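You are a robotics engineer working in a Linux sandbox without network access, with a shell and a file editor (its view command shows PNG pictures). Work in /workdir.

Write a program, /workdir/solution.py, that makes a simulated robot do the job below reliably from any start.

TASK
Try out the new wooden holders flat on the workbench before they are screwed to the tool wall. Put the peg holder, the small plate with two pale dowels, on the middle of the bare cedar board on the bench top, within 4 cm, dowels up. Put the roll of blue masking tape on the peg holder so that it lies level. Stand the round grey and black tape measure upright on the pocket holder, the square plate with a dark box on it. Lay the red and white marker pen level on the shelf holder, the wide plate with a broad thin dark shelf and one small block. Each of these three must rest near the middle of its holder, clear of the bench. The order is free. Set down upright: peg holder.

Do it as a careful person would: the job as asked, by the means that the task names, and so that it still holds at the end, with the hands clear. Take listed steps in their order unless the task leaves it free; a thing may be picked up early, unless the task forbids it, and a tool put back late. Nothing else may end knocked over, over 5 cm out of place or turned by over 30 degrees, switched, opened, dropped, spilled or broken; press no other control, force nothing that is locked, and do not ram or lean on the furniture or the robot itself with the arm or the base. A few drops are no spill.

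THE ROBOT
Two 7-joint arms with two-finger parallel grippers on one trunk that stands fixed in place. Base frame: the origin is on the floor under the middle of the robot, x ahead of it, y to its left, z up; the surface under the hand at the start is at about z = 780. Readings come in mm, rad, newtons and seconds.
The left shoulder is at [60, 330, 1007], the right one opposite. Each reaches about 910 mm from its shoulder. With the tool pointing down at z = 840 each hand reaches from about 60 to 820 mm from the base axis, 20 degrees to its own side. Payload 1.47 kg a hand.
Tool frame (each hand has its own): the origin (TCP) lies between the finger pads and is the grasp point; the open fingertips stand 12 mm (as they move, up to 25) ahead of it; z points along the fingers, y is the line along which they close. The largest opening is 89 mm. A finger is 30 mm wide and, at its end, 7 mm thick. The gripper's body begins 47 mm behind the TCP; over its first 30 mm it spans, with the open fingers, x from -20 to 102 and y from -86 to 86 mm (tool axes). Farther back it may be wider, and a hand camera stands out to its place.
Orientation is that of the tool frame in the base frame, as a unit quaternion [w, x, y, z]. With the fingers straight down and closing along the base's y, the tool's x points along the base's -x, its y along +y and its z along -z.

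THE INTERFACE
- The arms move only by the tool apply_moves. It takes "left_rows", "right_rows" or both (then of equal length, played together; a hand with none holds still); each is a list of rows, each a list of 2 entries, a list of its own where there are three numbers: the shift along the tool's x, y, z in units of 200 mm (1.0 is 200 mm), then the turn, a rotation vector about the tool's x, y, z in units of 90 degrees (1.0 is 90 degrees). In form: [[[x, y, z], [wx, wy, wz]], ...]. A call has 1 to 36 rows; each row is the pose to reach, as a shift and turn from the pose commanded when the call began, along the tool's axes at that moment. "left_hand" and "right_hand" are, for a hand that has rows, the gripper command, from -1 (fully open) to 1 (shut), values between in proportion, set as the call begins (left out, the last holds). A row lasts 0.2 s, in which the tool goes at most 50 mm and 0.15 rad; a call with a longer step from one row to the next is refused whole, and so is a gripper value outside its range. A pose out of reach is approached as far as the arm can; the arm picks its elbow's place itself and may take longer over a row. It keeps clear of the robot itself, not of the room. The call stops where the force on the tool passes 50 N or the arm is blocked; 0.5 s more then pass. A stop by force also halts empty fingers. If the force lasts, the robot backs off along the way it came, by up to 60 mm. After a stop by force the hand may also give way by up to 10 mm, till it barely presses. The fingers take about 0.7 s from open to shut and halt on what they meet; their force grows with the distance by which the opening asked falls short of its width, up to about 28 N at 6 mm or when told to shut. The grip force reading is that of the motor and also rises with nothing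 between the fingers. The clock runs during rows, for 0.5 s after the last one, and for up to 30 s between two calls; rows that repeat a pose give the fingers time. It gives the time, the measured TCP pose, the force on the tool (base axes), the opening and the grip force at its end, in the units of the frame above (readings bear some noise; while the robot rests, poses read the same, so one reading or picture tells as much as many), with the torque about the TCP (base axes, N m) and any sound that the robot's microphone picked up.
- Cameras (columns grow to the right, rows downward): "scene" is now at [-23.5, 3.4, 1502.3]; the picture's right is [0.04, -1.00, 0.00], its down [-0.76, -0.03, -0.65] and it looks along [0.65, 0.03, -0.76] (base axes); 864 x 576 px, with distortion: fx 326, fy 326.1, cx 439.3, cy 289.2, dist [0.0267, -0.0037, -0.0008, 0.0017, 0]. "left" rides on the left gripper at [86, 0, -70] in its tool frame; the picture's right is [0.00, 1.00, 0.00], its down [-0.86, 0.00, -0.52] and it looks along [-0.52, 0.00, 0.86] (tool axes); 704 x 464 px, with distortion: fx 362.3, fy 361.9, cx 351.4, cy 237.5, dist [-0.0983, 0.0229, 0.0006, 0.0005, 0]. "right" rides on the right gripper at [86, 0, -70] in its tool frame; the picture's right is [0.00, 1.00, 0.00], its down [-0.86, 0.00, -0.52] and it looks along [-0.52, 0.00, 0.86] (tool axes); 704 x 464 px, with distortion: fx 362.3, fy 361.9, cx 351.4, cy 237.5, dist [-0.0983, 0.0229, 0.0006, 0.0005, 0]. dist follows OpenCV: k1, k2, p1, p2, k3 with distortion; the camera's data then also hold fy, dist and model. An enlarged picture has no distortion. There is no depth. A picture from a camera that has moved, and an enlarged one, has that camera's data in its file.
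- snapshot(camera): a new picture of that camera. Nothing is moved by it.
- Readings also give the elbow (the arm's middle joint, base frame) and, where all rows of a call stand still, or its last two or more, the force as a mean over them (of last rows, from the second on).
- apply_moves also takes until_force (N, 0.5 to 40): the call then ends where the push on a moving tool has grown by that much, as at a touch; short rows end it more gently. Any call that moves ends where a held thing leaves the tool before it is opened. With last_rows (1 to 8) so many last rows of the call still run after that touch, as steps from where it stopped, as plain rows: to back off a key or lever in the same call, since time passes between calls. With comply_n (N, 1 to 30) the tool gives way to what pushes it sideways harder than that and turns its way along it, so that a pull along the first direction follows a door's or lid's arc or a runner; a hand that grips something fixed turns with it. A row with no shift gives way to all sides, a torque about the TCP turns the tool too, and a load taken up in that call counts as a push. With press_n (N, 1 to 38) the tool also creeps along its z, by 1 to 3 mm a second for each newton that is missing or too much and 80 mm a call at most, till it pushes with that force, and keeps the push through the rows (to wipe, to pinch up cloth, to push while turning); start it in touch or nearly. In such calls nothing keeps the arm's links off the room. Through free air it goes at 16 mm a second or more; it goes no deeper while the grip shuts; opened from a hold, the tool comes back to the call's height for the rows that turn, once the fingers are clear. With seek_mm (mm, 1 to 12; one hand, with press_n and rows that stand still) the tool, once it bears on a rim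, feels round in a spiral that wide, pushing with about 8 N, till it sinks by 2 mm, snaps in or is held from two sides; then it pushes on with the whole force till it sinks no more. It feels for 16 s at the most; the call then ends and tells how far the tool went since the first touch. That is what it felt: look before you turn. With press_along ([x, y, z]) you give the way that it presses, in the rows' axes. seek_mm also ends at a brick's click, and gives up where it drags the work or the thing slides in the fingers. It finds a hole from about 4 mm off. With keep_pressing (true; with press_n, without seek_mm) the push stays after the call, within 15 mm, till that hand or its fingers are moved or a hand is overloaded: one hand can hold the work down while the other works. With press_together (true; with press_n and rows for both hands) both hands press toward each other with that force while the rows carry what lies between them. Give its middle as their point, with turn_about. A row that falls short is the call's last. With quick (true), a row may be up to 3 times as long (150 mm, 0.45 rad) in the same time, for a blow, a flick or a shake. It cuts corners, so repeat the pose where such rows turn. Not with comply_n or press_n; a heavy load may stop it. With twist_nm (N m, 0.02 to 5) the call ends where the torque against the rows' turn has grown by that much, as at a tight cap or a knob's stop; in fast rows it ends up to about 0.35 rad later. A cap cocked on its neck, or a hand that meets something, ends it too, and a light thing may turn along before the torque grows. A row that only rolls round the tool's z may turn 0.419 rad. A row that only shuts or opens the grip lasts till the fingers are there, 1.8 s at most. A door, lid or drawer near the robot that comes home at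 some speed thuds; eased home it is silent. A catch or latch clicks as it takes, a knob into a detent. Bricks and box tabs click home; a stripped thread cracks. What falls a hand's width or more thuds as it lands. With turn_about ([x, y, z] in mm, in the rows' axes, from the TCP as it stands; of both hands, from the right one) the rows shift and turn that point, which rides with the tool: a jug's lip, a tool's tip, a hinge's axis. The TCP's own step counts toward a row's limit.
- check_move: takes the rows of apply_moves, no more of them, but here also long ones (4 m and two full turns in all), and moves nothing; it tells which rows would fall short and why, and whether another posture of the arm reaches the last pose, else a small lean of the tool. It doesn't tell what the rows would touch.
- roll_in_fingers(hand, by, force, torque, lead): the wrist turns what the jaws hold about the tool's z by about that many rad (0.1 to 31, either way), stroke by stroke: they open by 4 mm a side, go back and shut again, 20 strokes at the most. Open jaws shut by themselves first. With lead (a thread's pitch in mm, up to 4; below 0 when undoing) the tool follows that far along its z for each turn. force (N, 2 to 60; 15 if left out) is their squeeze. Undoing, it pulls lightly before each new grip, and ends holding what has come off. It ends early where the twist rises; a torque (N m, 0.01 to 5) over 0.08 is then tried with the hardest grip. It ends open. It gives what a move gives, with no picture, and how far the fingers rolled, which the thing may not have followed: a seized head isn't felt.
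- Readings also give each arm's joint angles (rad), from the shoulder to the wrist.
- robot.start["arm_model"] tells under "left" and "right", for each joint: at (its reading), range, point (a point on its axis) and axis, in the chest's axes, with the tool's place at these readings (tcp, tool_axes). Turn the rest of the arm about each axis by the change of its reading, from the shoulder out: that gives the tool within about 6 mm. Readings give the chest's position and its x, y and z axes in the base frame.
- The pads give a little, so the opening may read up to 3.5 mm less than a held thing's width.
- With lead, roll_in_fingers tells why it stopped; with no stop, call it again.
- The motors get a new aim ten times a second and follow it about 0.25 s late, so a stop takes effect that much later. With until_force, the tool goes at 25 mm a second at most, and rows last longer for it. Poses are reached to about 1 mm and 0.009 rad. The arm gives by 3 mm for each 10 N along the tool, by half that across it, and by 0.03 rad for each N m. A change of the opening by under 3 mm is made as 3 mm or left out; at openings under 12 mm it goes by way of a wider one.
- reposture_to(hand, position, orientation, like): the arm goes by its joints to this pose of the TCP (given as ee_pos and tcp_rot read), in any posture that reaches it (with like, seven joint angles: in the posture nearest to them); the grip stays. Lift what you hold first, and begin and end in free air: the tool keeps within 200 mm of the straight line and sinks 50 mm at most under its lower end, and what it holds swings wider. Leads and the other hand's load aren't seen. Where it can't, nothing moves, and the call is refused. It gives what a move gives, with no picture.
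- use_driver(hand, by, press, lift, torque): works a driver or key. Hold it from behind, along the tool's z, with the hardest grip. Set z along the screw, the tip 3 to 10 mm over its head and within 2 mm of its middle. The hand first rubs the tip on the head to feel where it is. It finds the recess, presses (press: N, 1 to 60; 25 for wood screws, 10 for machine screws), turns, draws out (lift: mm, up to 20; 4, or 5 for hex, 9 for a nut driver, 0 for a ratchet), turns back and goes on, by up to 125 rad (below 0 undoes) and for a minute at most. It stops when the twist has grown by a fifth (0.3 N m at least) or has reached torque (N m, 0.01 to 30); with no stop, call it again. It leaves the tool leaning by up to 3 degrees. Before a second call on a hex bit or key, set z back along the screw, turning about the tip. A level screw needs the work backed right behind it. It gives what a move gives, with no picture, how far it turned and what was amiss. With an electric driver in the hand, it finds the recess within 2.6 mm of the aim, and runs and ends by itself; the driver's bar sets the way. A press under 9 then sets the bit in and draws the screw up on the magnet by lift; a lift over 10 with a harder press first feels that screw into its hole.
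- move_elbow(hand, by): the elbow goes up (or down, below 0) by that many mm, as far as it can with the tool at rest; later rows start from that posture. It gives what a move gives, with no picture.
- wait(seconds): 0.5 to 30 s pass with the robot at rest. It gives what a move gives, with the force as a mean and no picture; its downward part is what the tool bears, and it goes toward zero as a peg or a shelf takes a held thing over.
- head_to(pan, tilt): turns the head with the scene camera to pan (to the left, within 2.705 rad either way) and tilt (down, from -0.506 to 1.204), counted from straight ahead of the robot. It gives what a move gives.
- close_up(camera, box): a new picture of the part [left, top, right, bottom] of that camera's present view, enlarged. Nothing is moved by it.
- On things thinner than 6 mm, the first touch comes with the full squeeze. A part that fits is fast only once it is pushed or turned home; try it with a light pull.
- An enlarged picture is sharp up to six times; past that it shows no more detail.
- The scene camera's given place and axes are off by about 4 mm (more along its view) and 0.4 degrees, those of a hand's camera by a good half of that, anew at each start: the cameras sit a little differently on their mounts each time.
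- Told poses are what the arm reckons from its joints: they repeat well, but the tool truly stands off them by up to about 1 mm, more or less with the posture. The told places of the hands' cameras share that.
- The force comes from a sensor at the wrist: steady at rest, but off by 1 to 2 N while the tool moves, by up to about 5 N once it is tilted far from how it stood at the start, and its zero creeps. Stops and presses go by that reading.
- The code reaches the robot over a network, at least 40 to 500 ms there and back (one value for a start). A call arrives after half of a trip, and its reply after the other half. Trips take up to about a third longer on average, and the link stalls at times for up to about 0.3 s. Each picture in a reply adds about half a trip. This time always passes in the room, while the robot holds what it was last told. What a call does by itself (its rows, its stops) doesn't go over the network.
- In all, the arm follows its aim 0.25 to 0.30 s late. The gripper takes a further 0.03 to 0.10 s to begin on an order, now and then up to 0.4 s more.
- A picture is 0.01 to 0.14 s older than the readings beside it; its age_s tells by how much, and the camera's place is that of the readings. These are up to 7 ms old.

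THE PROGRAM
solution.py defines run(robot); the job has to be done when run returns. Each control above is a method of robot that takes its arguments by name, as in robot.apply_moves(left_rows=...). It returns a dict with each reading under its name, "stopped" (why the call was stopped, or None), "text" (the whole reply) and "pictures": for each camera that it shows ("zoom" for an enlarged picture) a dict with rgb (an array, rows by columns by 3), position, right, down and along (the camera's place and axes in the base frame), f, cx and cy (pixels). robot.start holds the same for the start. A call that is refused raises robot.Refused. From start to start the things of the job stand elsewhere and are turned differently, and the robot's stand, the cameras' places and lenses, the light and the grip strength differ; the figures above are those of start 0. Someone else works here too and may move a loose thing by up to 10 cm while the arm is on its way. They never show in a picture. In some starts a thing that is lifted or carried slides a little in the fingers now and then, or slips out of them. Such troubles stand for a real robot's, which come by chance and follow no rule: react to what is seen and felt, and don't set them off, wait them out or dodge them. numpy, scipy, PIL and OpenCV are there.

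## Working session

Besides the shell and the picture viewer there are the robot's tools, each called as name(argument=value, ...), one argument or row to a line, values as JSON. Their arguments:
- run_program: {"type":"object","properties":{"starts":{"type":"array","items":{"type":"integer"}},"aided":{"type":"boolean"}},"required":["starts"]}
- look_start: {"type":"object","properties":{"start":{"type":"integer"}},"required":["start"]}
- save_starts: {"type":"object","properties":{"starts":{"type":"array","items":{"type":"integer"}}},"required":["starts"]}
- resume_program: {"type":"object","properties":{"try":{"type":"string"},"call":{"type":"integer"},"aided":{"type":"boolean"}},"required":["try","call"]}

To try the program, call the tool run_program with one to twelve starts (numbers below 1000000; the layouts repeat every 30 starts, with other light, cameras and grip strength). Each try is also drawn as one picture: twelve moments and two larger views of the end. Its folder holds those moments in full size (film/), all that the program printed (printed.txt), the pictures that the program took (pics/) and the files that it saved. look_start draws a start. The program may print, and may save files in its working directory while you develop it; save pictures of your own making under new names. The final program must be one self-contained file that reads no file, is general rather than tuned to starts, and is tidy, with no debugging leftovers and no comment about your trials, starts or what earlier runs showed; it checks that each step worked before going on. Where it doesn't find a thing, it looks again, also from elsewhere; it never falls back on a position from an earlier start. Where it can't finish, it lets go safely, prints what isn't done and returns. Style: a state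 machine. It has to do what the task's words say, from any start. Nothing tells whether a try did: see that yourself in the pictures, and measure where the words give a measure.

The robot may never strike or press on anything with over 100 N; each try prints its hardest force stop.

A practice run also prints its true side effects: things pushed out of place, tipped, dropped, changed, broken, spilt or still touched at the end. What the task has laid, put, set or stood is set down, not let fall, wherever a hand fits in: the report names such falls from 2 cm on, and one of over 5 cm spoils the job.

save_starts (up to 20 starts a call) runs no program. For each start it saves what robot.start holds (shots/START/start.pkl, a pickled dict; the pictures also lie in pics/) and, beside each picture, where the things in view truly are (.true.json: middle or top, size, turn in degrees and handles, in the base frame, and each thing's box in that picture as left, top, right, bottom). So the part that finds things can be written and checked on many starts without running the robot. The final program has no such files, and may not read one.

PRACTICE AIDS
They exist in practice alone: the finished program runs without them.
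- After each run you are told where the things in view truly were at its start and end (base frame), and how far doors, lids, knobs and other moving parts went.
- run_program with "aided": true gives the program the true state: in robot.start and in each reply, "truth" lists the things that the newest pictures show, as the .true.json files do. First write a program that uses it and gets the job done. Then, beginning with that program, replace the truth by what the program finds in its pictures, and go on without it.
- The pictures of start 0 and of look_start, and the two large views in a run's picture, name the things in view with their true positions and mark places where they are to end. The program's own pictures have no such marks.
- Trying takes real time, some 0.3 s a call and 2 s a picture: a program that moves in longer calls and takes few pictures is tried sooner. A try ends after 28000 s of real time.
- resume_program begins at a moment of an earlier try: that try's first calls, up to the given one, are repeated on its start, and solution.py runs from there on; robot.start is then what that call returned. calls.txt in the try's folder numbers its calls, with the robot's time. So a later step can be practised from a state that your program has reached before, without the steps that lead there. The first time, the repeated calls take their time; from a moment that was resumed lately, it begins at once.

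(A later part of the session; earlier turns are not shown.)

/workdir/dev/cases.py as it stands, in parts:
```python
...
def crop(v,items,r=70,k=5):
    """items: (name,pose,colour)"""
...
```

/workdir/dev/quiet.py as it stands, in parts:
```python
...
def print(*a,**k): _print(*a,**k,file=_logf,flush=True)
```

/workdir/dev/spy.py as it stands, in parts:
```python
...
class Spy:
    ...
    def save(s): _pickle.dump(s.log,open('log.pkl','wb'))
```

View /workdir/runs/020_start74/film.png

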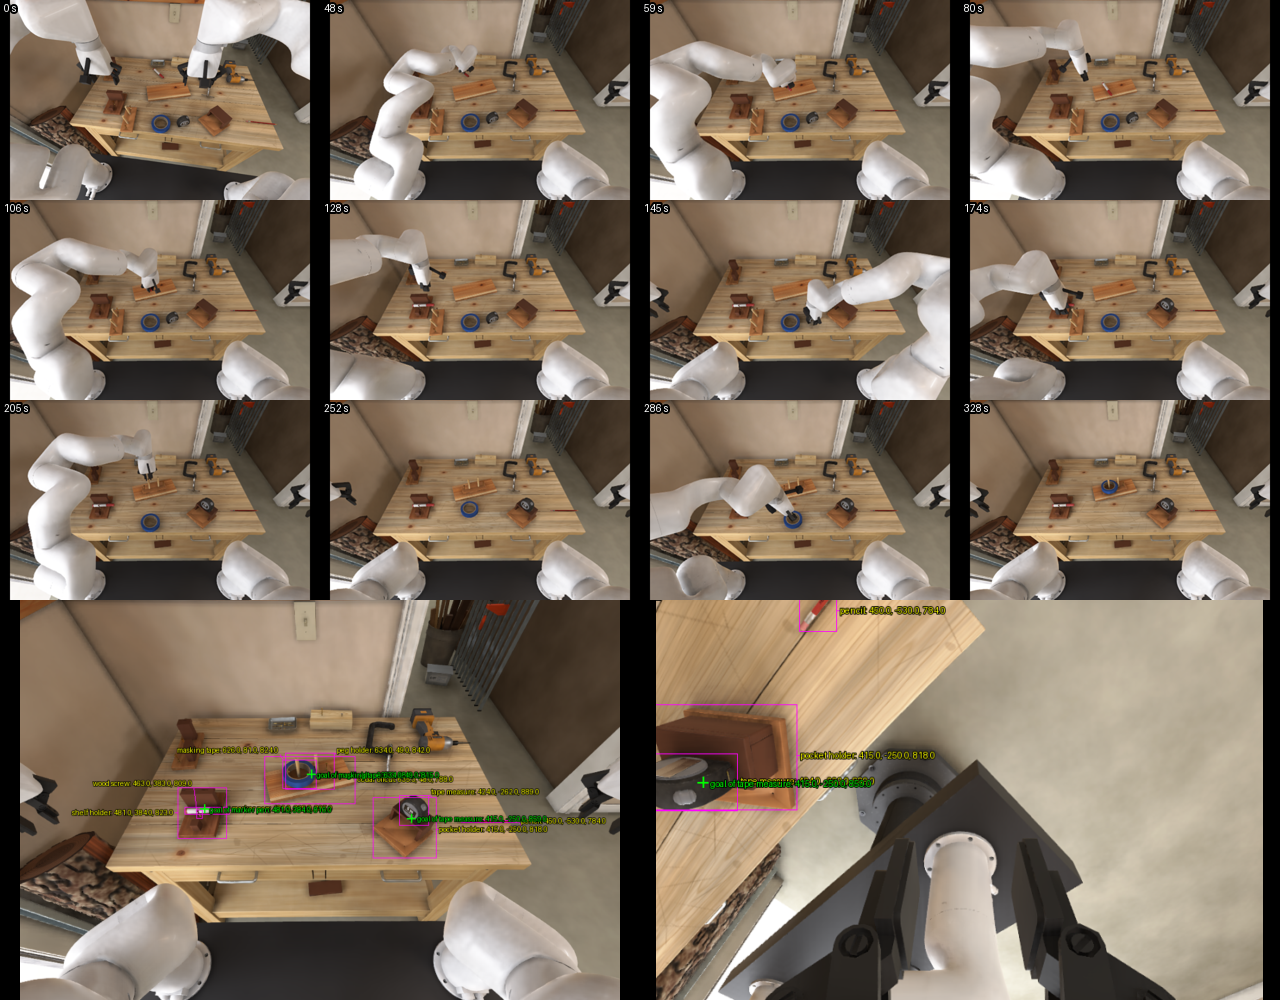

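run_program(
  starts=[20,21,22,23,24,25,26,27,28,29],
  aided=false,
)

```text
start 20: the program ran to its end; ended at 233 s after 117 calls; force stops 0; side effects: none; picture: runs/021_start20/film.png
truly, at the start (base frame, mm): peg holder middle [289.0, 208.0, 826.0], turned 89.0 degrees; cedar offcut middle [540.0, -15.0, 788.0], turned -90.0 degrees; masking tape middle [368.0, -7.0, 792.0], turned 57.0 degrees; tape measure middle [295.0, -194.0, 813.0], turned 114.0 degrees; pocket holder middle [440.0, -274.0, 818.0], turned 174.0 degrees; marker pen middle [707.0, 88.0, 789.0], turned -149.0 degrees; shelf holder middle [440.0, 333.0, 823.0], turned -97.0 degrees; wood screw middle [288.0, 140.0, 809.0], turned 89.0 degrees; wood screw middle [422.0, 335.0, 809.0], turned -60.0 degrees; wood screw middle [506.0, 325.0, 809.0], turned -97.0 degrees; wood screw middle [290.0, 276.0, 809.0], turned 126.0 degrees; clamp screw middle [603.0, -292.0, 793.0], turned to -0.0 degrees (shut 0.0, open 360.0); clamp pad middle [712.0, -315.0, 793.0], slid to -0.0 (shut -18.0, open 120.0); right bench drawer middle [475.0, -253.0, 645.0], slid to 0.0 (shut 0.0, open 360.0); large c-clamp middle [765.0, -285.0, 793.0], turned -102.0 degrees; left bench drawer middle [475.0, 272.0, 645.0], slid to 0.0 (shut 0.0, open 360.0)
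truly, at the end (base frame, mm): peg holder middle [541.0, -16.0, 842.0], turned 90.0 degrees; cedar offcut middle [540.0, -15.0, 788.0], turned -90.0 degrees; masking tape middle [541.0, 16.0, 824.0], turned 97.0 degrees; tape measure middle [443.0, -260.0, 889.0], turned 174.0 degrees; pocket holder middle [440.0, -274.0, 818.0], turned 174.0 degrees; marker pen middle [439.0, 311.0, 805.0], turned -97.0 degrees; shelf holder middle [440.0, 333.0, 823.0], turned -97.0 degrees; pencil middle [400.0, -530.0, 784.0], turned -90.0 degrees; wood screw middle [422.0, 335.0, 809.0], turned -60.0 degrees
truly, parts that move: clamp screw turns from 0 (shut) to 360 (open) degrees: -0 at the start, -0 to -0 on the way, -0 at the end; clamp pad slides from -18 (shut) to 120 (open) mm: -0 at the start, -0 to -0 on the way, -0 at the end; right bench drawer slides from 0 (shut) to 360 (open) mm: 0 at the start, 0 to 0 on the way, 0 at the end; left bench drawer slides from 0 (shut) to 360 (open) mm: 0 at the start, 0 to 0 on the way, 0 at the end; direction switch slides from 5 (shut) to -5 (open) mm: 5 at the start, 5 to 5 on the way, 5 at the end

start 21: the program ran to its end; ended at 200 s after 104 calls; force stops 0; side effects: none; picture: runs/021_start21/film.png
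truly, at the start (base frame, mm): peg holder middle [372.0, 279.0, 826.0], turned 57.0 degrees; cedar offcut middle [553.0, 80.0, 788.0], turned -90.0 degrees; masking tape middle [363.0, 100.0, 792.0], turned -90.0 degrees; tape measure middle [341.0, -20.0, 813.0], turned -85.0 degrees; pocket holder middle [461.0, -279.0, 818.0], turned -138.0 degrees; marker pen middle [761.0, 14.0, 789.0], turned 173.0 degrees; shelf holder middle [545.0, 387.0, 823.0], turned 22.0 degrees; wood screw middle [520.0, 448.0, 809.0], turned 22.0 degrees; wood screw middle [410.0, 336.0, 809.0], turned 93.0 degrees; clamp screw middle [616.0, -197.0, 793.0], turned to -0.0 degrees (shut 0.0, open 360.0); wood screw middle [642.0, 586.0, 809.0], turned -47.0 degrees; wood screw middle [334.0, 222.0, 809.0], turned 57.0 degrees
truly, at the end (base frame, mm): peg holder middle [554.0, 78.0, 842.0], turned 90.0 degrees; cedar offcut middle [553.0, 80.0, 788.0], turned -90.0 degrees; masking tape middle [553.0, 46.0, 824.0], turned -90.0 degrees; tape measure middle [452.0, -268.0, 889.0], turned -138.0 degrees; pocket holder middle [461.0, -279.0, 818.0], turned -138.0 degrees; marker pen middle [524.0, 381.0, 805.0], turned -158.0 degrees; shelf holder middle [545.0, 387.0, 823.0], turned 22.0 degrees; pencil middle [451.0, -480.0, 784.0], turned -90.0 degrees; wood screw middle [520.0, 448.0, 809.0], turned 22.0 degrees; wood screw middle [552.0, 370.0, 809.0], turned 59.0 degrees
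truly, parts that move: clamp screw turns from 0 (shut) to 360 (open) degrees: -0 at the start, -0 to -0 on the way, -0 at the end; clamp pad slides from -18 (shut) to 120 (open) mm: -0 at the start, -0 to -0 on the way, -0 at the end; left bench drawer slides from 0 (shut) to 360 (open) mm: 0 at the start, 0 to 0 on the way, 0 at the end; right bench drawer slides from 0 (shut) to 360 (open) mm: 0 at the start, 0 to 0 on the way, 0 at the end; direction switch slides from 5 (shut) to -5 (open) mm: 5 at the start, 5 to 5 on the way, 5 at the end; driver bit turns from 0 (shut) to 360 (open) degrees: 0 at the start, 0 to 0 on the way, 0 at the end

start 22: the program ran to its end; ended at 320 s after 132 calls; force stops 0; side effects: none; picture: runs/021_start22/film.png
truly, at the start (base frame, mm): peg holder middle [366.0, 216.0, 826.0], turned -104.0 degrees; cedar offcut middle [623.0, 5.0, 788.0], turned -80.0 degrees; masking tape middle [448.0, 15.0, 792.0], turned -177.0 degrees; tape measure middle [349.0, -187.0, 813.0], turned -49.0 degrees; pocket holder middle [399.0, -351.0, 818.0], turned 6.0 degrees; marker pen middle [741.0, -96.0, 789.0], turned -87.0 degrees; shelf holder middle [528.0, 475.0, 823.0], turned -96.0 degrees; wood screw middle [382.0, 282.0, 809.0], turned -104.0 degrees; wood screw middle [350.0, 150.0, 809.0], turned -67.0 degrees; wood screw middle [510.0, 477.0, 809.0], turned -59.0 degrees; left bench drawer middle [525.0, 272.0, 645.0], slid to 0.0 (shut 0.0, open 360.0); wood screw middle [679.0, 506.0, 809.0], turned -47.0 degrees; clamp holder middle [750.0, 495.0, 825.0], turned -84.0 degrees
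truly, at the end (base frame, mm): peg holder middle [625.0, 5.0, 842.0], turned -80.0 degrees; cedar offcut middle [623.0, 5.0, 788.0], turned -80.0 degrees; masking tape middle [621.0, 38.0, 824.0], turned -163.0 degrees; tape measure middle [403.0, -366.0, 889.0], turned 5.0 degrees; pocket holder middle [399.0, -351.0, 818.0], turned 5.0 degrees; marker pen middle [527.0, 458.0, 805.0], turned -97.0 degrees; shelf holder middle [528.0, 475.0, 823.0], turned -96.0 degrees; pencil middle [451.0, -530.0, 784.0], turned -90.0 degrees; wood screw middle [510.0, 477.0, 809.0], turned -59.0 degrees
truly, parts that move: left bench drawer slides from 0 (shut) to 360 (open) mm: 0 at the start, 0 to 0 on the way, 0 at the end; clamp screw turns from 0 (shut) to 360 (open) degrees: -0 at the start, -0 to -0 on the way, -0 at the end; clamp pad slides from -18 (shut) to 120 (open) mm: -0 at the start, -0 to -0 on the way, -0 at the end; direction switch slides from 5 (shut) to -5 (open) mm: 5 at the start, 5 to 5 on the way, 5 at the end; driver trigger slides from 0 (shut) to 8 (open) mm: -0 at the start, -0 to -0 on the way, -0 at the end; right bench drawer slides from 0 (shut) to 360 (open) mm: 0 at the start, 0 to 0 on the way, 0 at the end; driver bit turns from 0 (shut) to 360 (open) degrees: 0 at the start, 0 to 0 on the way, 0 at the end

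start 23: the program ran to its end; ended at 225 s after 120 calls; force stops 0; side effects: none; picture: runs/021_start23/film.png
truly, at the start (base frame, mm): peg holder middle [418.0, 230.0, 826.0], turned 80.0 degrees; cedar offcut middle [562.0, 60.0, 788.0], turned -86.0 degrees; masking tape middle [340.0, 45.0, 792.0], turned 177.0 degrees; tape measure middle [275.0, -150.0, 813.0], turned -110.0 degrees; pocket holder middle [401.0, -324.0, 818.0], turned 33.0 degrees; marker pen middle [735.0, 201.0, 789.0], turned 127.0 degrees; shelf holder middle [445.0, 412.0, 823.0], turned -107.0 degrees; wood screw middle [430.0, 297.0, 809.0], turned 117.0 degrees; wood screw middle [407.0, 163.0, 809.0], turned 80.0 degrees; wood screw middle [428.0, 417.0, 809.0], turned -70.0 degrees; wood screw middle [508.0, 393.0, 809.0], turned -107.0 degrees; clamp screw middle [643.0, -247.0, 793.0], turned to -0.0 degrees (shut 0.0, open 360.0)
truly, at the end (base frame, mm): peg holder middle [564.0, 61.0, 842.0], turned 94.0 degrees; cedar offcut middle [562.0, 60.0, 788.0], turned -86.0 degrees; masking tape middle [561.0, 93.0, 824.0], turned -180.0 degrees; tape measure middle [409.0, -337.0, 889.0], turned -147.0 degrees; pocket holder middle [401.0, -324.0, 818.0], turned 33.0 degrees; marker pen middle [457.0, 437.0, 805.0], turned 74.0 degrees; shelf holder middle [445.0, 412.0, 823.0], turned -107.0 degrees; wood screw middle [428.0, 417.0, 809.0], turned -70.0 degrees; pencil middle [400.0, -530.0, 784.0], turned -90.0 degrees; wood screw middle [508.0, 393.0, 809.0], turned -107.0 degrees
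truly, parts that move: clamp screw turns from 0 (shut) to 360 (open) degrees: -0 at the start, -0 to -0 on the way, -0 at the end; left bench drawer slides from 0 (shut) to 360 (open) mm: 0 at the start, 0 to 0 on the way, 0 at the end; right bench drawer slides from 0 (shut) to 360 (open) mm: 0 at the start, 0 to 0 on the way, 0 at the end; clamp pad slides from -18 (shut) to 120 (open) mm: -0 at the start, -0 to -0 on the way, -0 at the end; direction switch slides from 5 (shut) to -5 (open) mm: 5 at the start, 5 to 5 on the way, 5 at the end; driver bit turns from 0 (shut) to 360 (open) degrees: 0 at the start, 0 to 0 on the way, 0 at the end

start 24: the program ran to its end; ended at 356 s after 140 calls; force stops 0; side effects: none; picture: runs/021_start24/film.png
truly, at the start (base frame, mm): peg holder middle [406.0, 284.0, 826.0], turned -164.0 degrees; cedar offcut middle [625.0, 122.0, 788.0], turned -89.0 degrees; masking tape middle [454.0, 65.0, 792.0], turned 170.0 degrees; tape measure middle [561.0, -101.0, 813.0], turned 163.0 degrees; pocket holder middle [526.0, -302.0, 818.0], turned 93.0 degrees; marker pen middle [796.0, 125.0, 789.0], turned 151.0 degrees; shelf holder middle [700.0, 409.0, 823.0], turned 143.0 degrees; wood screw middle [471.0, 303.0, 809.0], turned -164.0 degrees; wood screw middle [341.0, 265.0, 809.0], turned -127.0 degrees; wood screw middle [660.0, 356.0, 809.0], turned 143.0 degrees; clamp screw middle [686.0, -197.0, 793.0], turned to -0.0 degrees (shut 0.0, open 360.0); left bench drawer middle [525.0, 322.0, 645.0], slid to 0.0 (shut 0.0, open 360.0); clamp pad middle [795.0, -220.0, 793.0], slid to -0.0 (shut -18.0, open 120.0)
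truly, at the end (base frame, mm): peg holder middle [627.0, 124.0, 842.0], turned -88.0 degrees; cedar offcut middle [625.0, 122.0, 788.0], turned -89.0 degrees; masking tape middle [630.0, 90.0, 824.0], turned -178.0 degrees; tape measure middle [541.0, -302.0, 889.0], turned 93.0 degrees; pocket holder middle [526.0, -302.0, 818.0], turned 93.0 degrees; marker pen middle [683.0, 419.0, 806.0], turned 143.0 degrees; shelf holder middle [700.0, 409.0, 823.0], turned 143.0 degrees; pencil middle [450.0, -480.0, 784.0], turned -90.0 degrees
truly, parts that move: clamp screw turns from 0 (shut) to 360 (open) degrees: -0 at the start, -0 to -0 on the way, -0 at the end; left bench drawer slides from 0 (shut) to 360 (open) mm: 0 at the start, 0 to 0 on the way, 0 at the end; clamp pad slides from -18 (shut) to 120 (open) mm: -0 at the start, -0 to -0 on the way, -0 at the end; right bench drawer slides from 0 (shut) to 360 (open) mm: 0 at the start, 0 to 0 on the way, 0 at the end; direction switch slides from 5 (shut) to -5 (open) mm: 5 at the start, 5 to 5 on the way, 5 at the end; driver trigger slides from 0 (shut) to 8 (open) mm: -0 at the start, -0 to -0 on the way, -0 at the end; driver bit turns from 0 (shut) to 360 (open) degrees: 0 at the start, 0 to 0 on the way, 0 at the end

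start 25: the program ran to its end; ended at 220 s after 104 calls; force stops 0; side effects: none; picture: runs/021_start25/film.png
truly, at the start (base frame, mm): peg holder middle [373.0, 345.0, 826.0], turned -11.0 degrees; cedar offcut middle [590.0, 130.0, 788.0], turned -90.0 degrees; masking tape middle [413.0, 179.0, 792.0], turned 135.0 degrees; tape measure middle [356.0, -13.0, 813.0], turned -143.0 degrees; pocket holder middle [477.0, -242.0, 818.0], turned 126.0 degrees; marker pen middle [748.0, 283.0, 789.0], turned 38.0 degrees; shelf holder middle [650.0, 471.0, 823.0], turned -3.0 degrees; wood screw middle [440.0, 332.0, 809.0], turned 26.0 degrees; wood screw middle [306.0, 358.0, 809.0], turned -11.0 degrees; clamp screw middle [653.0, -147.0, 793.0], turned to -0.0 degrees (shut 0.0, open 360.0); wood screw middle [649.0, 453.0, 809.0], turned 34.0 degrees; wood screw middle [654.0, 537.0, 809.0], turned -3.0 degrees; clamp pad middle [762.0, -170.0, 793.0], slid to -0.0 (shut -18.0, open 120.0)
truly, at the end (base frame, mm): peg holder middle [589.0, 128.0, 842.0], turned -90.0 degrees; cedar offcut middle [590.0, 130.0, 788.0], turned -90.0 degrees; masking tape middle [589.0, 159.0, 824.0], turned 118.0 degrees; tape measure middle [489.0, -235.0, 889.0], turned -55.0 degrees; pocket holder middle [477.0, -242.0, 818.0], turned 126.0 degrees; marker pen middle [628.0, 473.0, 805.0], turned -3.0 degrees; shelf holder middle [650.0, 471.0, 823.0], turned -3.0 degrees; pencil middle [451.0, -480.0, 784.0], turned -90.0 degrees
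truly, parts that move: clamp screw turns from 0 (shut) to 360 (open) degrees: -0 at the start, -0 to -0 on the way, -0 at the end; clamp pad slides from -18 (shut) to 120 (open) mm: -0 at the start, -0 to -0 on the way, -0 at the end; left bench drawer slides from 0 (shut) to 360 (open) mm: 0 at the start, 0 to 0 on the way, 0 at the end; right bench drawer slides from 0 (shut) to 360 (open) mm: 0 at the start, 0 to 0 on the way, 0 at the end; direction switch slides from 5 (shut) to -5 (open) mm: 5 at the start, 5 to 5 on the way, 5 at the end

start 26: the program ran to its end; ended at 266 s after 125 calls; force stops 0; side effects: none; picture: runs/021_start26/film.png
truly, at the start (base frame, mm): peg holder middle [350.0, 250.0, 826.0], turned -90.0 degrees; cedar offcut middle [540.0, 30.0, 788.0], turned -90.0 degrees; masking tape middle [394.0, 12.0, 792.0], turned -177.0 degrees; tape measure middle [334.0, -155.0, 813.0], turned 160.0 degrees; pocket holder middle [430.0, -276.0, 818.0], turned -89.0 degrees; marker pen middle [706.0, -56.0, 789.0], turned -85.0 degrees; shelf holder middle [638.0, 360.0, 823.0], turned 9.0 degrees; wood screw middle [350.0, 182.0, 809.0], turned -53.0 degrees; wood screw middle [350.0, 318.0, 809.0], turned -90.0 degrees; clamp screw middle [603.0, -247.0, 793.0], turned to -0.0 degrees (shut 0.0, open 360.0); wood screw middle [641.0, 342.0, 809.0], turned 46.0 degrees; clamp pad middle [712.0, -270.0, 793.0], slid to -0.0 (shut -18.0, open 120.0); wood screw middle [627.0, 425.0, 809.0], turned 9.0 degrees; large c-clamp middle [765.0, -240.0, 793.0], turned -102.0 degrees; right bench drawer middle [525.0, -253.0, 645.0], slid to 0.0 (shut 0.0, open 360.0)
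truly, at the end (base frame, mm): peg holder middle [540.0, 30.0, 842.0], turned -90.0 degrees; cedar offcut middle [540.0, 30.0, 788.0], turned -90.0 degrees; masking tape middle [544.0, 64.0, 824.0], turned 164.0 degrees; tape measure middle [417.0, -276.0, 889.0], turned 92.0 degrees; pocket holder middle [430.0, -276.0, 818.0], turned -89.0 degrees; marker pen middle [616.0, 357.0, 805.0], turned 9.0 degrees; shelf holder middle [638.0, 360.0, 823.0], turned 9.0 degrees; pencil middle [450.0, -530.0, 784.0], turned -90.0 degrees
truly, parts that move: clamp screw turns from 0 (shut) to 360 (open) degrees: -0 at the start, -0 to -0 on the way, -0 at the end; clamp pad slides from -18 (shut) to 120 (open) mm: -0 at the start, -0 to -0 on the way, -0 at the end; right bench drawer slides from 0 (shut) to 360 (open) mm: 0 at the start, 0 to 0 on the way, 0 at the end; left bench drawer slides from 0 (shut) to 360 (open) mm: 0 at the start, 0 to 0 on the way, 0 at the end

start 27: the program ran to its end; ended at 412 s after 159 calls; force stops 0; side effects: none; picture: runs/021_start27/film.png
truly, at the start (base frame, mm): peg holder middle [371.0, 268.0, 826.0], turned 113.0 degrees; cedar offcut middle [542.0, -3.0, 788.0], turned 99.0 degrees; masking tape middle [364.0, 79.0, 792.0], turned -89.0 degrees; tape measure middle [398.0, -63.0, 813.0], turned 45.0 degrees; pocket holder middle [394.0, -287.0, 818.0], turned -126.0 degrees; marker pen middle [772.0, 127.0, 789.0], turned 96.0 degrees; shelf holder middle [675.0, 323.0, 823.0], turned 99.0 degrees; wood screw middle [398.0, 205.0, 809.0], turned 113.0 degrees; wood screw middle [345.0, 331.0, 809.0], turned 150.0 degrees; wood screw middle [610.0, 313.0, 809.0], turned 99.0 degrees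; clamp screw middle [598.0, -247.0, 793.0], turned to -0.0 degrees (shut 0.0, open 360.0)
truly, at the end (base frame, mm): peg holder middle [544.0, -5.0, 842.0], turned 99.0 degrees; cedar offcut middle [542.0, -3.0, 788.0], turned 99.0 degrees; masking tape middle [539.0, 26.0, 824.0], turned -67.0 degrees; tape measure middle [379.0, -275.0, 889.0], turned 54.0 degrees; pocket holder middle [394.0, -287.0, 818.0], turned -126.0 degrees; marker pen middle [671.0, 343.0, 805.0], turned 98.0 degrees; shelf holder middle [675.0, 323.0, 823.0], turned 99.0 degrees; pencil middle [450.0, -530.0, 784.0], turned -90.0 degrees
truly, parts that move: clamp screw turns from 0 (shut) to 360 (open) degrees: -0 at the start, -0 to -0 on the way, -0 at the end; left bench drawer slides from 0 (shut) to 360 (open) mm: 0 at the start, 0 to 0 on the way, 0 at the end; right bench drawer slides from 0 (shut) to 360 (open) mm: 0 at the start, 0 to 0 on the way, 0 at the end; clamp pad slides from -18 (shut) to 120 (open) mm: -0 at the start, -0 to -0 on the way, -0 at the end; driver bit turns from 0 (shut) to 360 (open) degrees: 0 at the start, 0 to 0 on the way, 0 at the end

start 28: the program ran to its end; ended at 200 s after 105 calls; force stops 0; side effects: none; picture: runs/021_start28/film.png
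truly, at the start (base frame, mm): peg holder middle [445.0, 269.0, 826.0], turned 133.0 degrees; cedar offcut middle [799.0, -28.0, 788.0], turned 174.0 degrees; masking tape middle [495.0, 67.0, 792.0], turned -57.0 degrees; tape measure middle [498.0, -132.0, 813.0], turned 42.0 degrees; pocket holder middle [447.0, -339.0, 818.0], turned 100.0 degrees; marker pen middle [843.0, 140.0, 789.0], turned -25.0 degrees; shelf holder middle [659.0, 344.0, 823.0], turned -132.0 degrees; wood screw middle [399.0, 319.0, 809.0], turned 170.0 degrees; wood screw middle [491.0, 219.0, 809.0], turned 133.0 degrees; wood screw middle [646.0, 356.0, 809.0], turned -95.0 degrees; wood screw middle [708.0, 300.0, 809.0], turned -132.0 degrees
truly, at the end (base frame, mm): peg holder middle [799.0, -28.0, 842.0], turned 154.0 degrees; cedar offcut middle [799.0, -28.0, 788.0], turned 174.0 degrees; masking tape middle [769.0, -15.0, 824.0], turned -47.0 degrees; tape measure middle [462.0, -337.0, 889.0], turned 101.0 degrees; pocket holder middle [447.0, -339.0, 818.0], turned 100.0 degrees; marker pen middle [646.0, 324.0, 805.0], turned 48.0 degrees; shelf holder middle [659.0, 344.0, 823.0], turned -132.0 degrees; pencil middle [500.0, -530.0, 784.0], turned -90.0 degrees
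truly, parts that move: left bench drawer slides from 0 (shut) to 360 (open) mm: 0 at the start, 0 to 0 on the way, 0 at the end; clamp screw turns from 0 (shut) to 360 (open) degrees: -0 at the start, -0 to -0 on the way, -0 at the end; right bench drawer slides from 0 (shut) to 360 (open) mm: 0 at the start, 0 to 0 on the way, 0 at the end; clamp pad slides from -18 (shut) to 120 (open) mm: -0 at the start, -0 to -0 on the way, -0 at the end; driver bit turns from 0 (shut) to 360 (open) degrees: 0 at the start, 0 to 0 on the way, 0 at the end; direction switch slides from 5 (shut) to -5 (open) mm: 5 at the start, 5 to 5 on the way, 5 at the end

start 29: the program ran to its end; ended at 190 s after 104 calls; force stops 0; side effects: none; picture: runs/021_start29/film.png
truly, at the start (base frame, mm): peg holder middle [428.0, 225.0, 826.0], turned 21.0 degrees; cedar offcut middle [557.0, -67.0, 788.0], turned -92.0 degrees; masking tape middle [378.0, 46.0, 792.0], turned -9.0 degrees; tape measure middle [376.0, -202.0, 813.0], turned -46.0 degrees; pocket holder middle [477.0, -361.0, 818.0], turned -90.0 degrees; marker pen middle [767.0, -42.0, 789.0], turned 142.0 degrees; shelf holder middle [616.0, 268.0, 823.0], turned 164.0 degrees; wood screw middle [364.0, 201.0, 809.0], turned 20.0 degrees; wood screw middle [492.0, 249.0, 809.0], turned 57.0 degrees; wood screw middle [598.0, 205.0, 809.0], turned 164.0 degrees; wood screw middle [621.0, 285.0, 809.0], turned -159.0 degrees; clamp screw middle [628.0, -296.0, 793.0], turned to 0.0 degrees (shut 0.0, open 360.0)
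truly, at the end (base frame, mm): peg holder middle [558.0, -68.0, 842.0], turned 88.0 degrees; cedar offcut middle [557.0, -67.0, 788.0], turned -92.0 degrees; masking tape middle [557.0, -99.0, 824.0], turned -11.0 degrees; tape measure middle [463.0, -360.0, 889.0], turned -90.0 degrees; pocket holder middle [477.0, -361.0, 818.0], turned -90.0 degrees; marker pen middle [597.0, 272.0, 805.0], turned 163.0 degrees; shelf holder middle [616.0, 268.0, 823.0], turned 164.0 degrees; pencil middle [451.0, -580.0, 784.0], turned -90.0 degrees
truly, parts that move: clamp screw turns from 0 (shut) to 360 (open) degrees: 0 at the start, 0 to 0 on the way, 0 at the end; left bench drawer slides from 0 (shut) to 360 (open) mm: 0 at the start, 0 to 0 on the way, 0 at the end; right bench drawer slides from 0 (shut) to 360 (open) mm: 0 at the start, 0 to 0 on the way, 0 at the end; clamp pad slides from -18 (shut) to 120 (open) mm: 0 at the start, 0 to 0 on the way, 0 at the end; direction switch slides from 5 (shut) to -5 (open) mm: 5 at the start, 5 to 5 on the way, 5 at the end; driver bit turns from 0 (shut) to 360 (open) degrees: 0 at the start, 0 to 0 on the way, 0 at the end; driver trigger slides from 0 (shut) to 8 (open) mm: -0 at the start, -0 to -0 on the way, -0 at the end
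```

```bash
cd /workdir && md5sum solution.py runs/021_start2*/solution.py runs/020_start65/solution.py | cut -c1-32 | sort | uniq -c
for d in runs/021_*; do echo "$d printed:[$(cat $d/printed.txt | head -3)] calls $(wc -l < $d/calls.txt) close_ups $(grep -c close_up $d/calls.txt) other: $(awk '{ $1="";$2="";$3="";$4=""; print }' $d/calls.txt | grep -v '^ *$' | sort | uniq -c | head -5)"; done
python3 - <<'E'
import numpy as np
# reported true end places: peg, board, roll, measure, pocket, marker, shelf
E={20:[(541,-16),(540,-15),(541,16),(443,-260),(440,-274),(439,311),(440,333)],
21:[(554,78),(553,80),(553,46),(452,-268),(461,-279),(524,381),(545,387)],
22:[(625,5),(623,5),(621,38),(403,-366),(399,-351),(527,458),(528,475)],
23:[(564,61),(562,60),(561,93),(409,-337),(401,-324),(457,437),(445,412)],
24:[(627,124),(625,122),(630,90),(541,-302),(526,-302),(683,419),(700,409)],
25:[(589,128),(590,130),(589,159),(489,-235),(477,-242),(628,473),(650,471)],
26:[(540,30),(540,30),(544,64),(417,-276),(430,-276),(616,357),(638,360)],
27:[(544,-5),(542,-3),(539,26),(379,-275),(394,-287),(671,343),(675,323)],
28:[(799,-28),(799,-28),(769,-15),(462,-337),(447,-339),(646,324),(659,344)],
29:[(558,-68),(557,-67),(557,-99),(463,-360),(477,-361),(597,272),(616,268)]}
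d=lambda a,b:np.hypot(*np.subtract(a,b))
for s,p in E.items(): print(s,'peg %.0f roll %.0f measure %.0f marker %.0f'%(d(p[0],p[1]),d(p[2],p[0]),d(p[3],p[4]),d(p[5],p[6])))
from PIL import Image, ImageDraw
import glob
ims=[]
for s in E:
    f=sorted(glob.glob(f'runs/021_start{s}/pics/*zoom*.png'))[-1]
    im=Image.open(f).convert('RGB'); print(s,f,im.size)
    im=im.resize((780,int(780*im.size[1]/im.size[0]))); ImageDraw.Draw(im).text((6,6),str(s),fill=(255,255,0)); ims.append(im)
h=ims[0].size[1]
for k,part in enumerate((ims[:6],ims[6:])):
    M=Image.new('RGB',(1560,h*((len(part)+1)//2)))
    for i,im in enumerate(part): M.paste(im,(780*(i%2),h*(i//2)))
    M.save(f'/tmp/final_ends{k}.png')
E
```

```text
     12 1ac46873772fe89c2a7c2df4dca62913
runs/021_start20 printed:[] calls 117 close_ups 6 other: 
runs/021_start21 printed:[] calls 104 close_ups 5 other: 
runs/021_start22 printed:[] calls 132 close_ups 6 other: 
runs/021_start23 printed:[] calls 120 close_ups 6 other: 
runs/021_start24 printed:[] calls 140 close_ups 7 other: 
runs/021_start25 printed:[] calls 104 close_ups 5 other: 
runs/021_start26 printed:[] calls 125 close_ups 7 other: 
runs/021_start27 printed:[] calls 159 close_ups 9 other: 
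runs/021_start28 printed:[] calls 105 close_ups 5 other: 
runs/021_start29 printed:[] calls 104 close_ups 5 other: 
20 peg 1 roll 32 measure 14 marker 22
21 peg 2 roll 32 measure 14 marker 22
22 peg 2 roll 33 measure 16 marker 17
23 peg 2 roll 32 measure 15 marker 28
24 peg 3 roll 34 measure 15 marker 20
25 peg 2 roll 31 measure 14 marker 22
26 peg 0 roll 34 measure 13 marker 22
27 peg 3 roll 31 measure 19 marker 20
28 peg 0 roll 33 measure 15 marker 24
29 peg 1 roll 31 measure 14 marker 19
20 runs/021_start20/pics/141_zoom.png (864, 576)
21 runs/021_start21/pics/127_zoom.png (864, 576)
22 runs/021_start22/pics/162_zoom.png (864, 576)
23 runs/021_start23/pics/145_zoom.png (864, 576)
24 runs/021_start24/pics/168_zoom.png (864, 576)
25 runs/021_start25/pics/129_zoom.png (864, 576)
26 runs/021_start26/pics/152_zoom.png (864, 576)
27 runs/021_start27/pics/186_zoom.png (864, 576)
28 runs/021_start28/pics/127_zoom.png (864, 576)
29 runs/021_start29/pics/127_zoom.png (864, 576)
```

View /tmp/final_ends0.png

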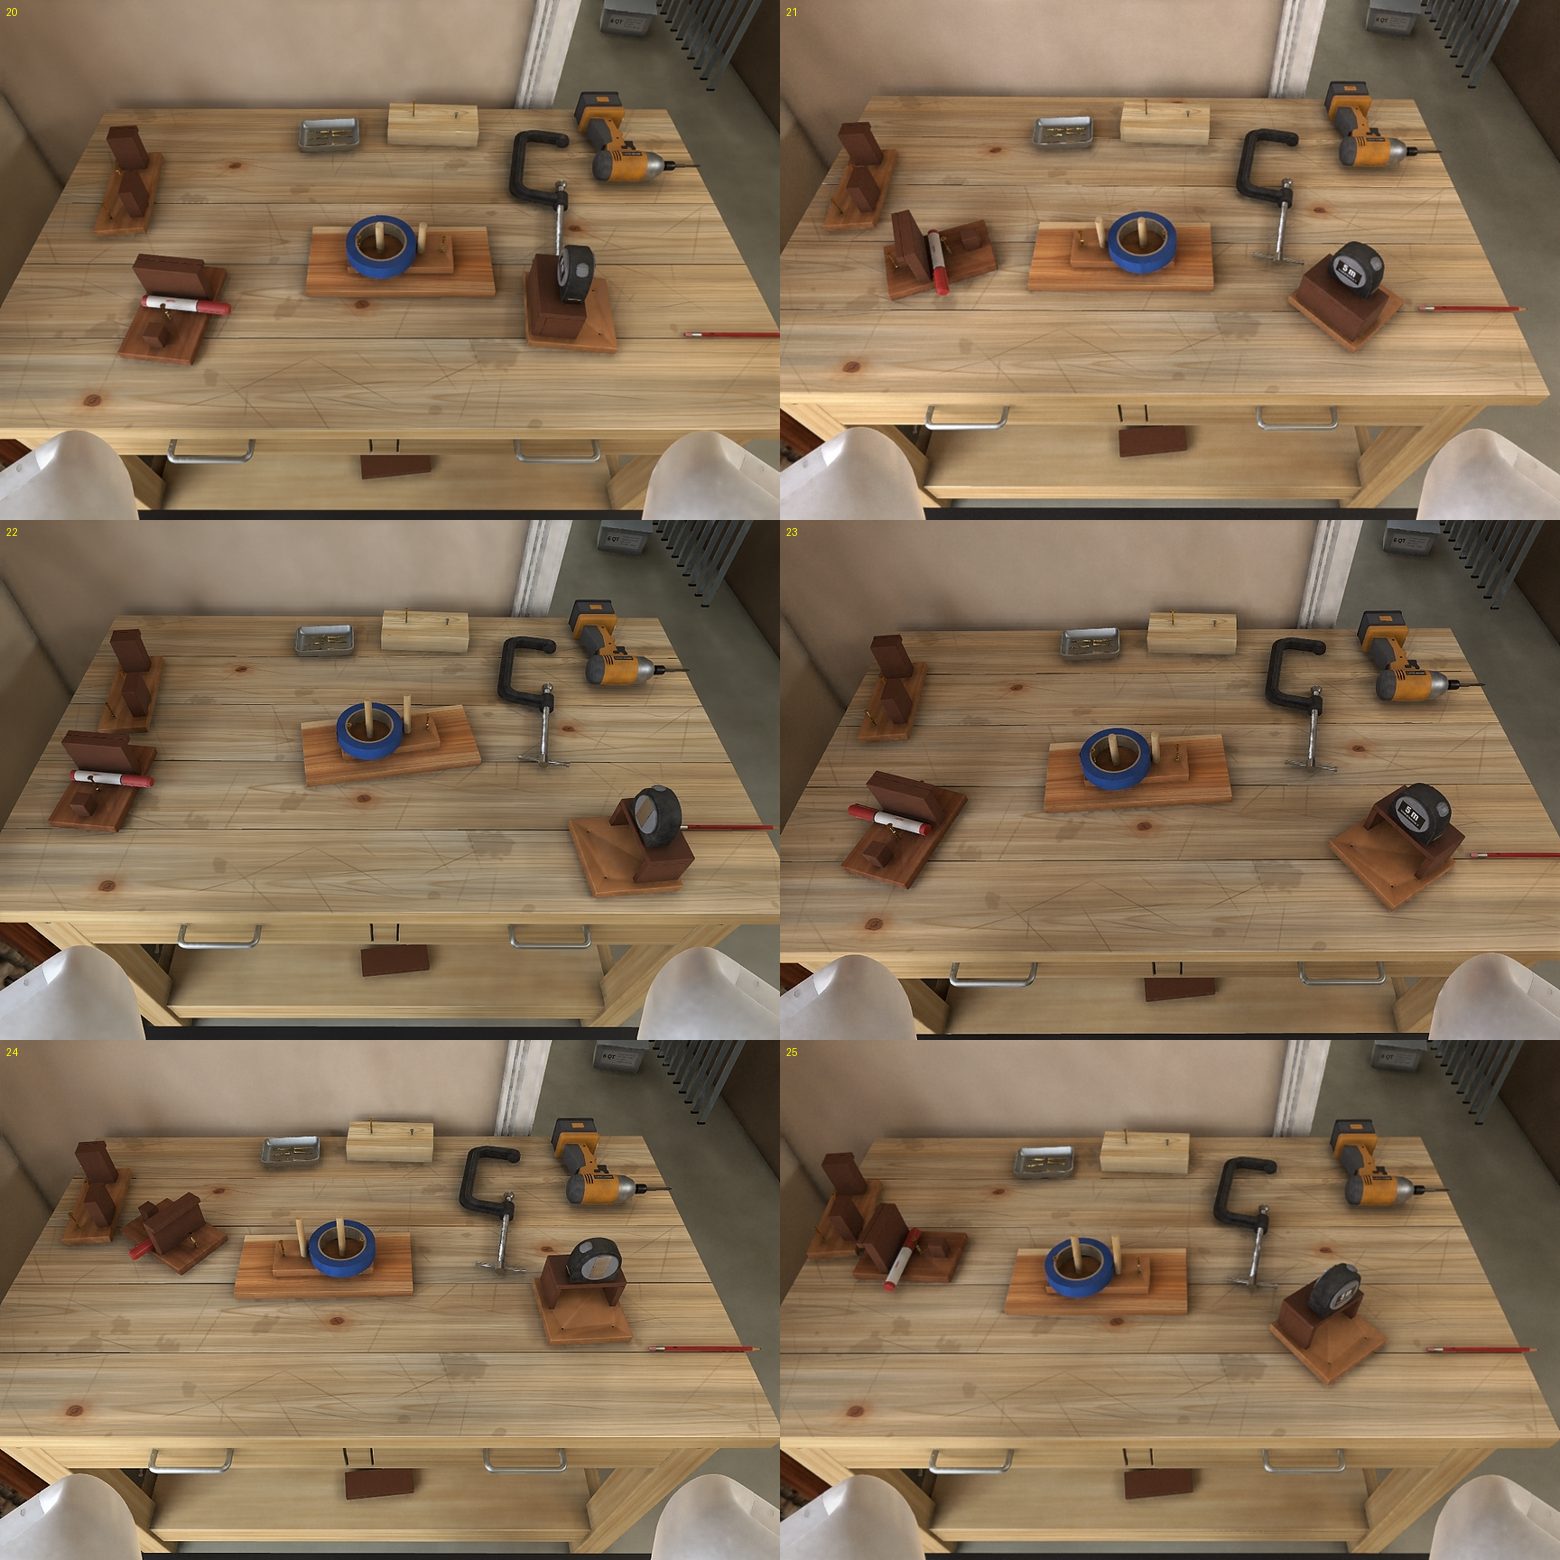

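View /tmp/final_ends1.png

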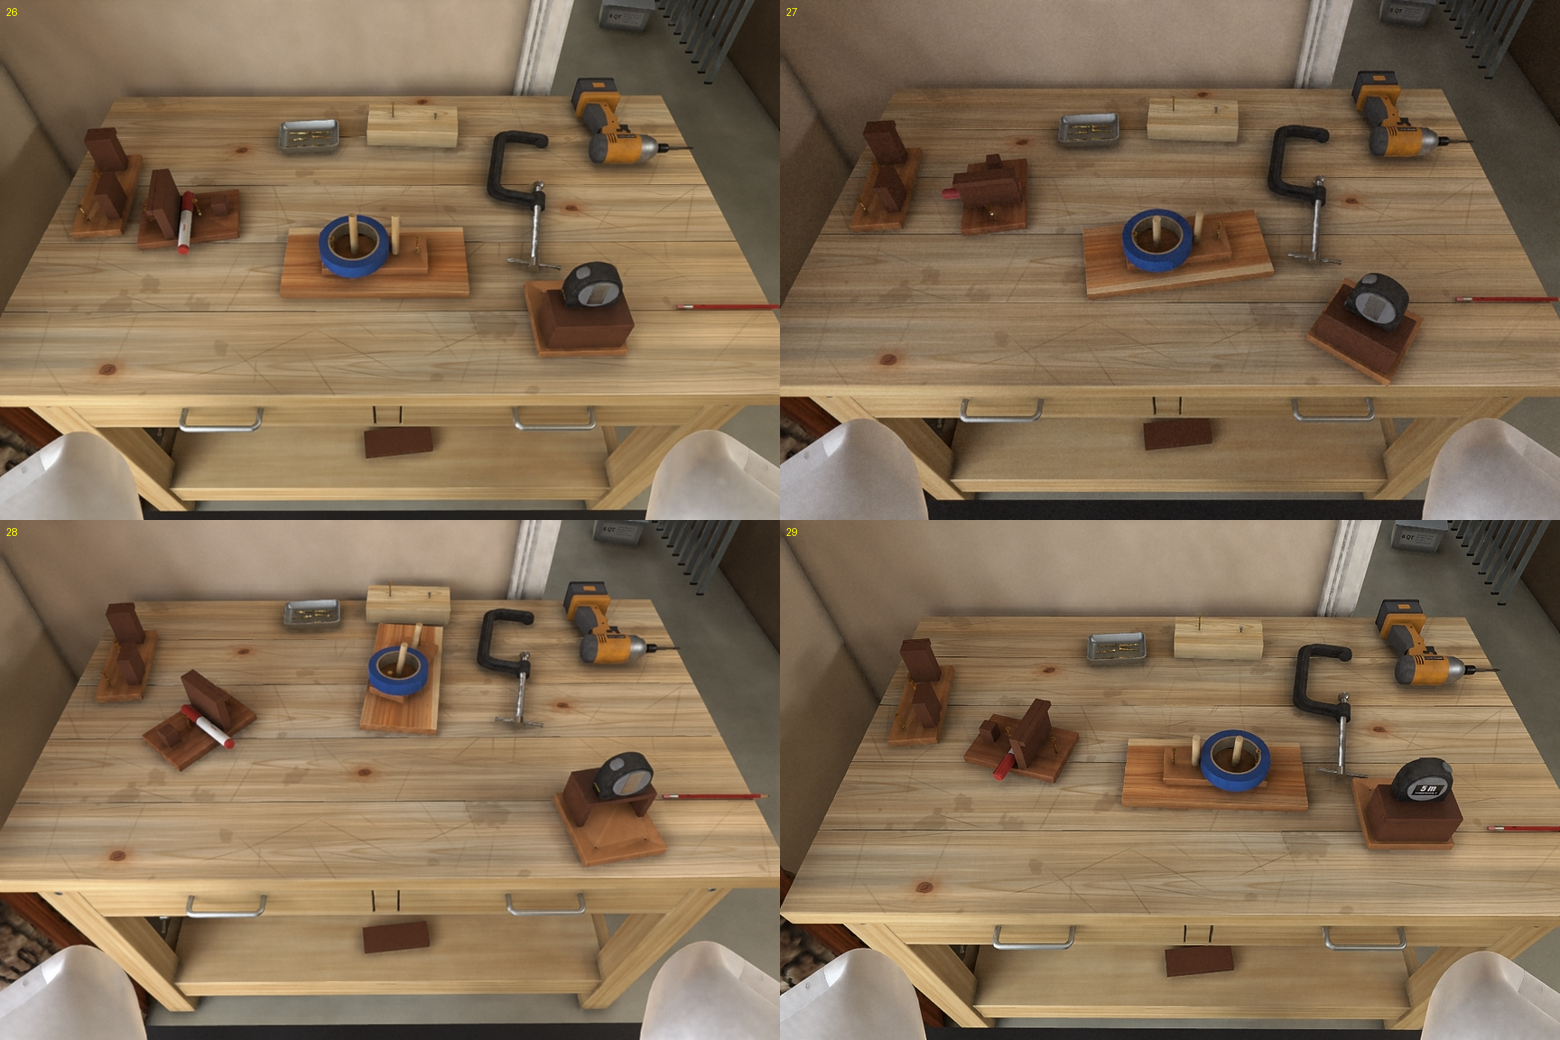

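```bash
cd /workdir && python3 - <<'E'
from PIL import Image, ImageDraw
import glob,os
def sheet(run,starts,out):
    rows=[sorted(glob.glob(f'runs/{run}_start{s}/pics/*zoom*.png')) for s in starts]
    W,H=520,215
    tiles=[]
    for s,fs in zip(starts,rows):
        for f in fs:
            im=Image.open(f).convert('RGB').crop((0,100,864,457)).resize((W,H))
            ImageDraw.Draw(im).text((4,4),f'{s} {os.path.basename(f)}',fill=(255,255,0)); tiles.append(im)
        while len(tiles)%3: tiles.append(Image.new('RGB',(W,H)))
    M=Image.new('RGB',(3*W,H*len(tiles)//3))
    for i,t in enumerate(tiles): M.paste(t,(W*(i%3),H*(i//3)))
    M.save(out)
sheet('021',[20,22,23],'/tmp/surv0.png'); sheet('021',[24,26,27],'/tmp/surv1.png')
E
for s in 20 22 23 24 26 27; do echo -n "$s: "; awk '{c=$4; printf "%s", (c=="apply_moves"?"m":c=="snapshot"?"s":c=="close_up"?" | ":c=="reposture_to"?"R":"h")} END{print ""}' runs/021_start$s/calls.txt; done;  echo -n "21: "; awk '{c=$4; printf "%s", (c=="apply_moves"?"m":c=="snapshot"?"s":c=="close_up"?" | ":c=="reposture_to"?"R":"h")} END{print ""}' runs/021_start21/calls.txt
```

```text
20: hRR | RmmsmsmsmmsmsmmsmsmmmsmR | RmmsmsmsmmsmsmmsmsmmmsR | RmmsmsmsmmsmsmmsmsmmmsR | RmmsmsmmR | RmsRmmsmsmsmmsmsmmsmmmsmmmsmR | 
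22: hRR | RmmsmsmsmmsmsmmsmsmmmsmR | RmsRmmsmsmsmmsmsmmsmsmmmsmR | RmmsmsmsmmsmsmmsmsmmmsR | RmmsmsmsmmsmsmmsmsmmmsR | RmmsmsmsmmsmsmmsmmmsmmmsmR | 
23: hRR | RmmsmsmsmmsmsmmsmsmmmsmR | RmmsmsmsmmsmsmmsmsmmmsR | RmmsmsmsmmsmsmmsmsmmmsR | RmmsmsmsmmmR | RmsRmmsmsmsmmsmsmmsmmmsmmmsmR | 
24: hRR | RmmsmsmsmmsmmR | RmsRmmsmsmsmmsmsmmsmsmmmsmR | RmmsmsmsmmsmmR | RmsRmmsmsmsmmsmsmmsmsmmmsR | RmmsmsmsmmsmsmmsmsmmmsR | RmmsmsmsmmsmsmmsmmmsmmmsmR | 
26: hRR | RmmsmsmsmmsmsmmsmsmmmsmR | RmmsmsmsmmsmsmmsmsmmmsR | RmmsmsmsmmsmsmmsmsmmmsR | RmmsmsmmR | RmsRRmmsmsmsmmsmsms | smsmmmsmmmsmmmsmR | 
27: hRR | RmmsmsmmR | RmsRmmsmsmsmmsmsmmsmsmmmsmR | RmmsmsmsmmmR | RmsRRmmsmsmsmmmR | RmsRRmmsmsmsmmsmsms | smmmsmsmmmsmR | RmmsmsmsmmsmsmmsmsmmmsR | RmmsmsmsmmsmsmsmmsmmmsmmmsmR | 
21: hRR | RmmsmsmsmmsmsmmsmsmmmsmR | RmmsmsmsmmsmsmmsmsmmmsR | RmmsmsmsmmsmsmmsmsmmmsR | RmmsmsmsmmsmsmmsmmmsmmmsmR | 
```

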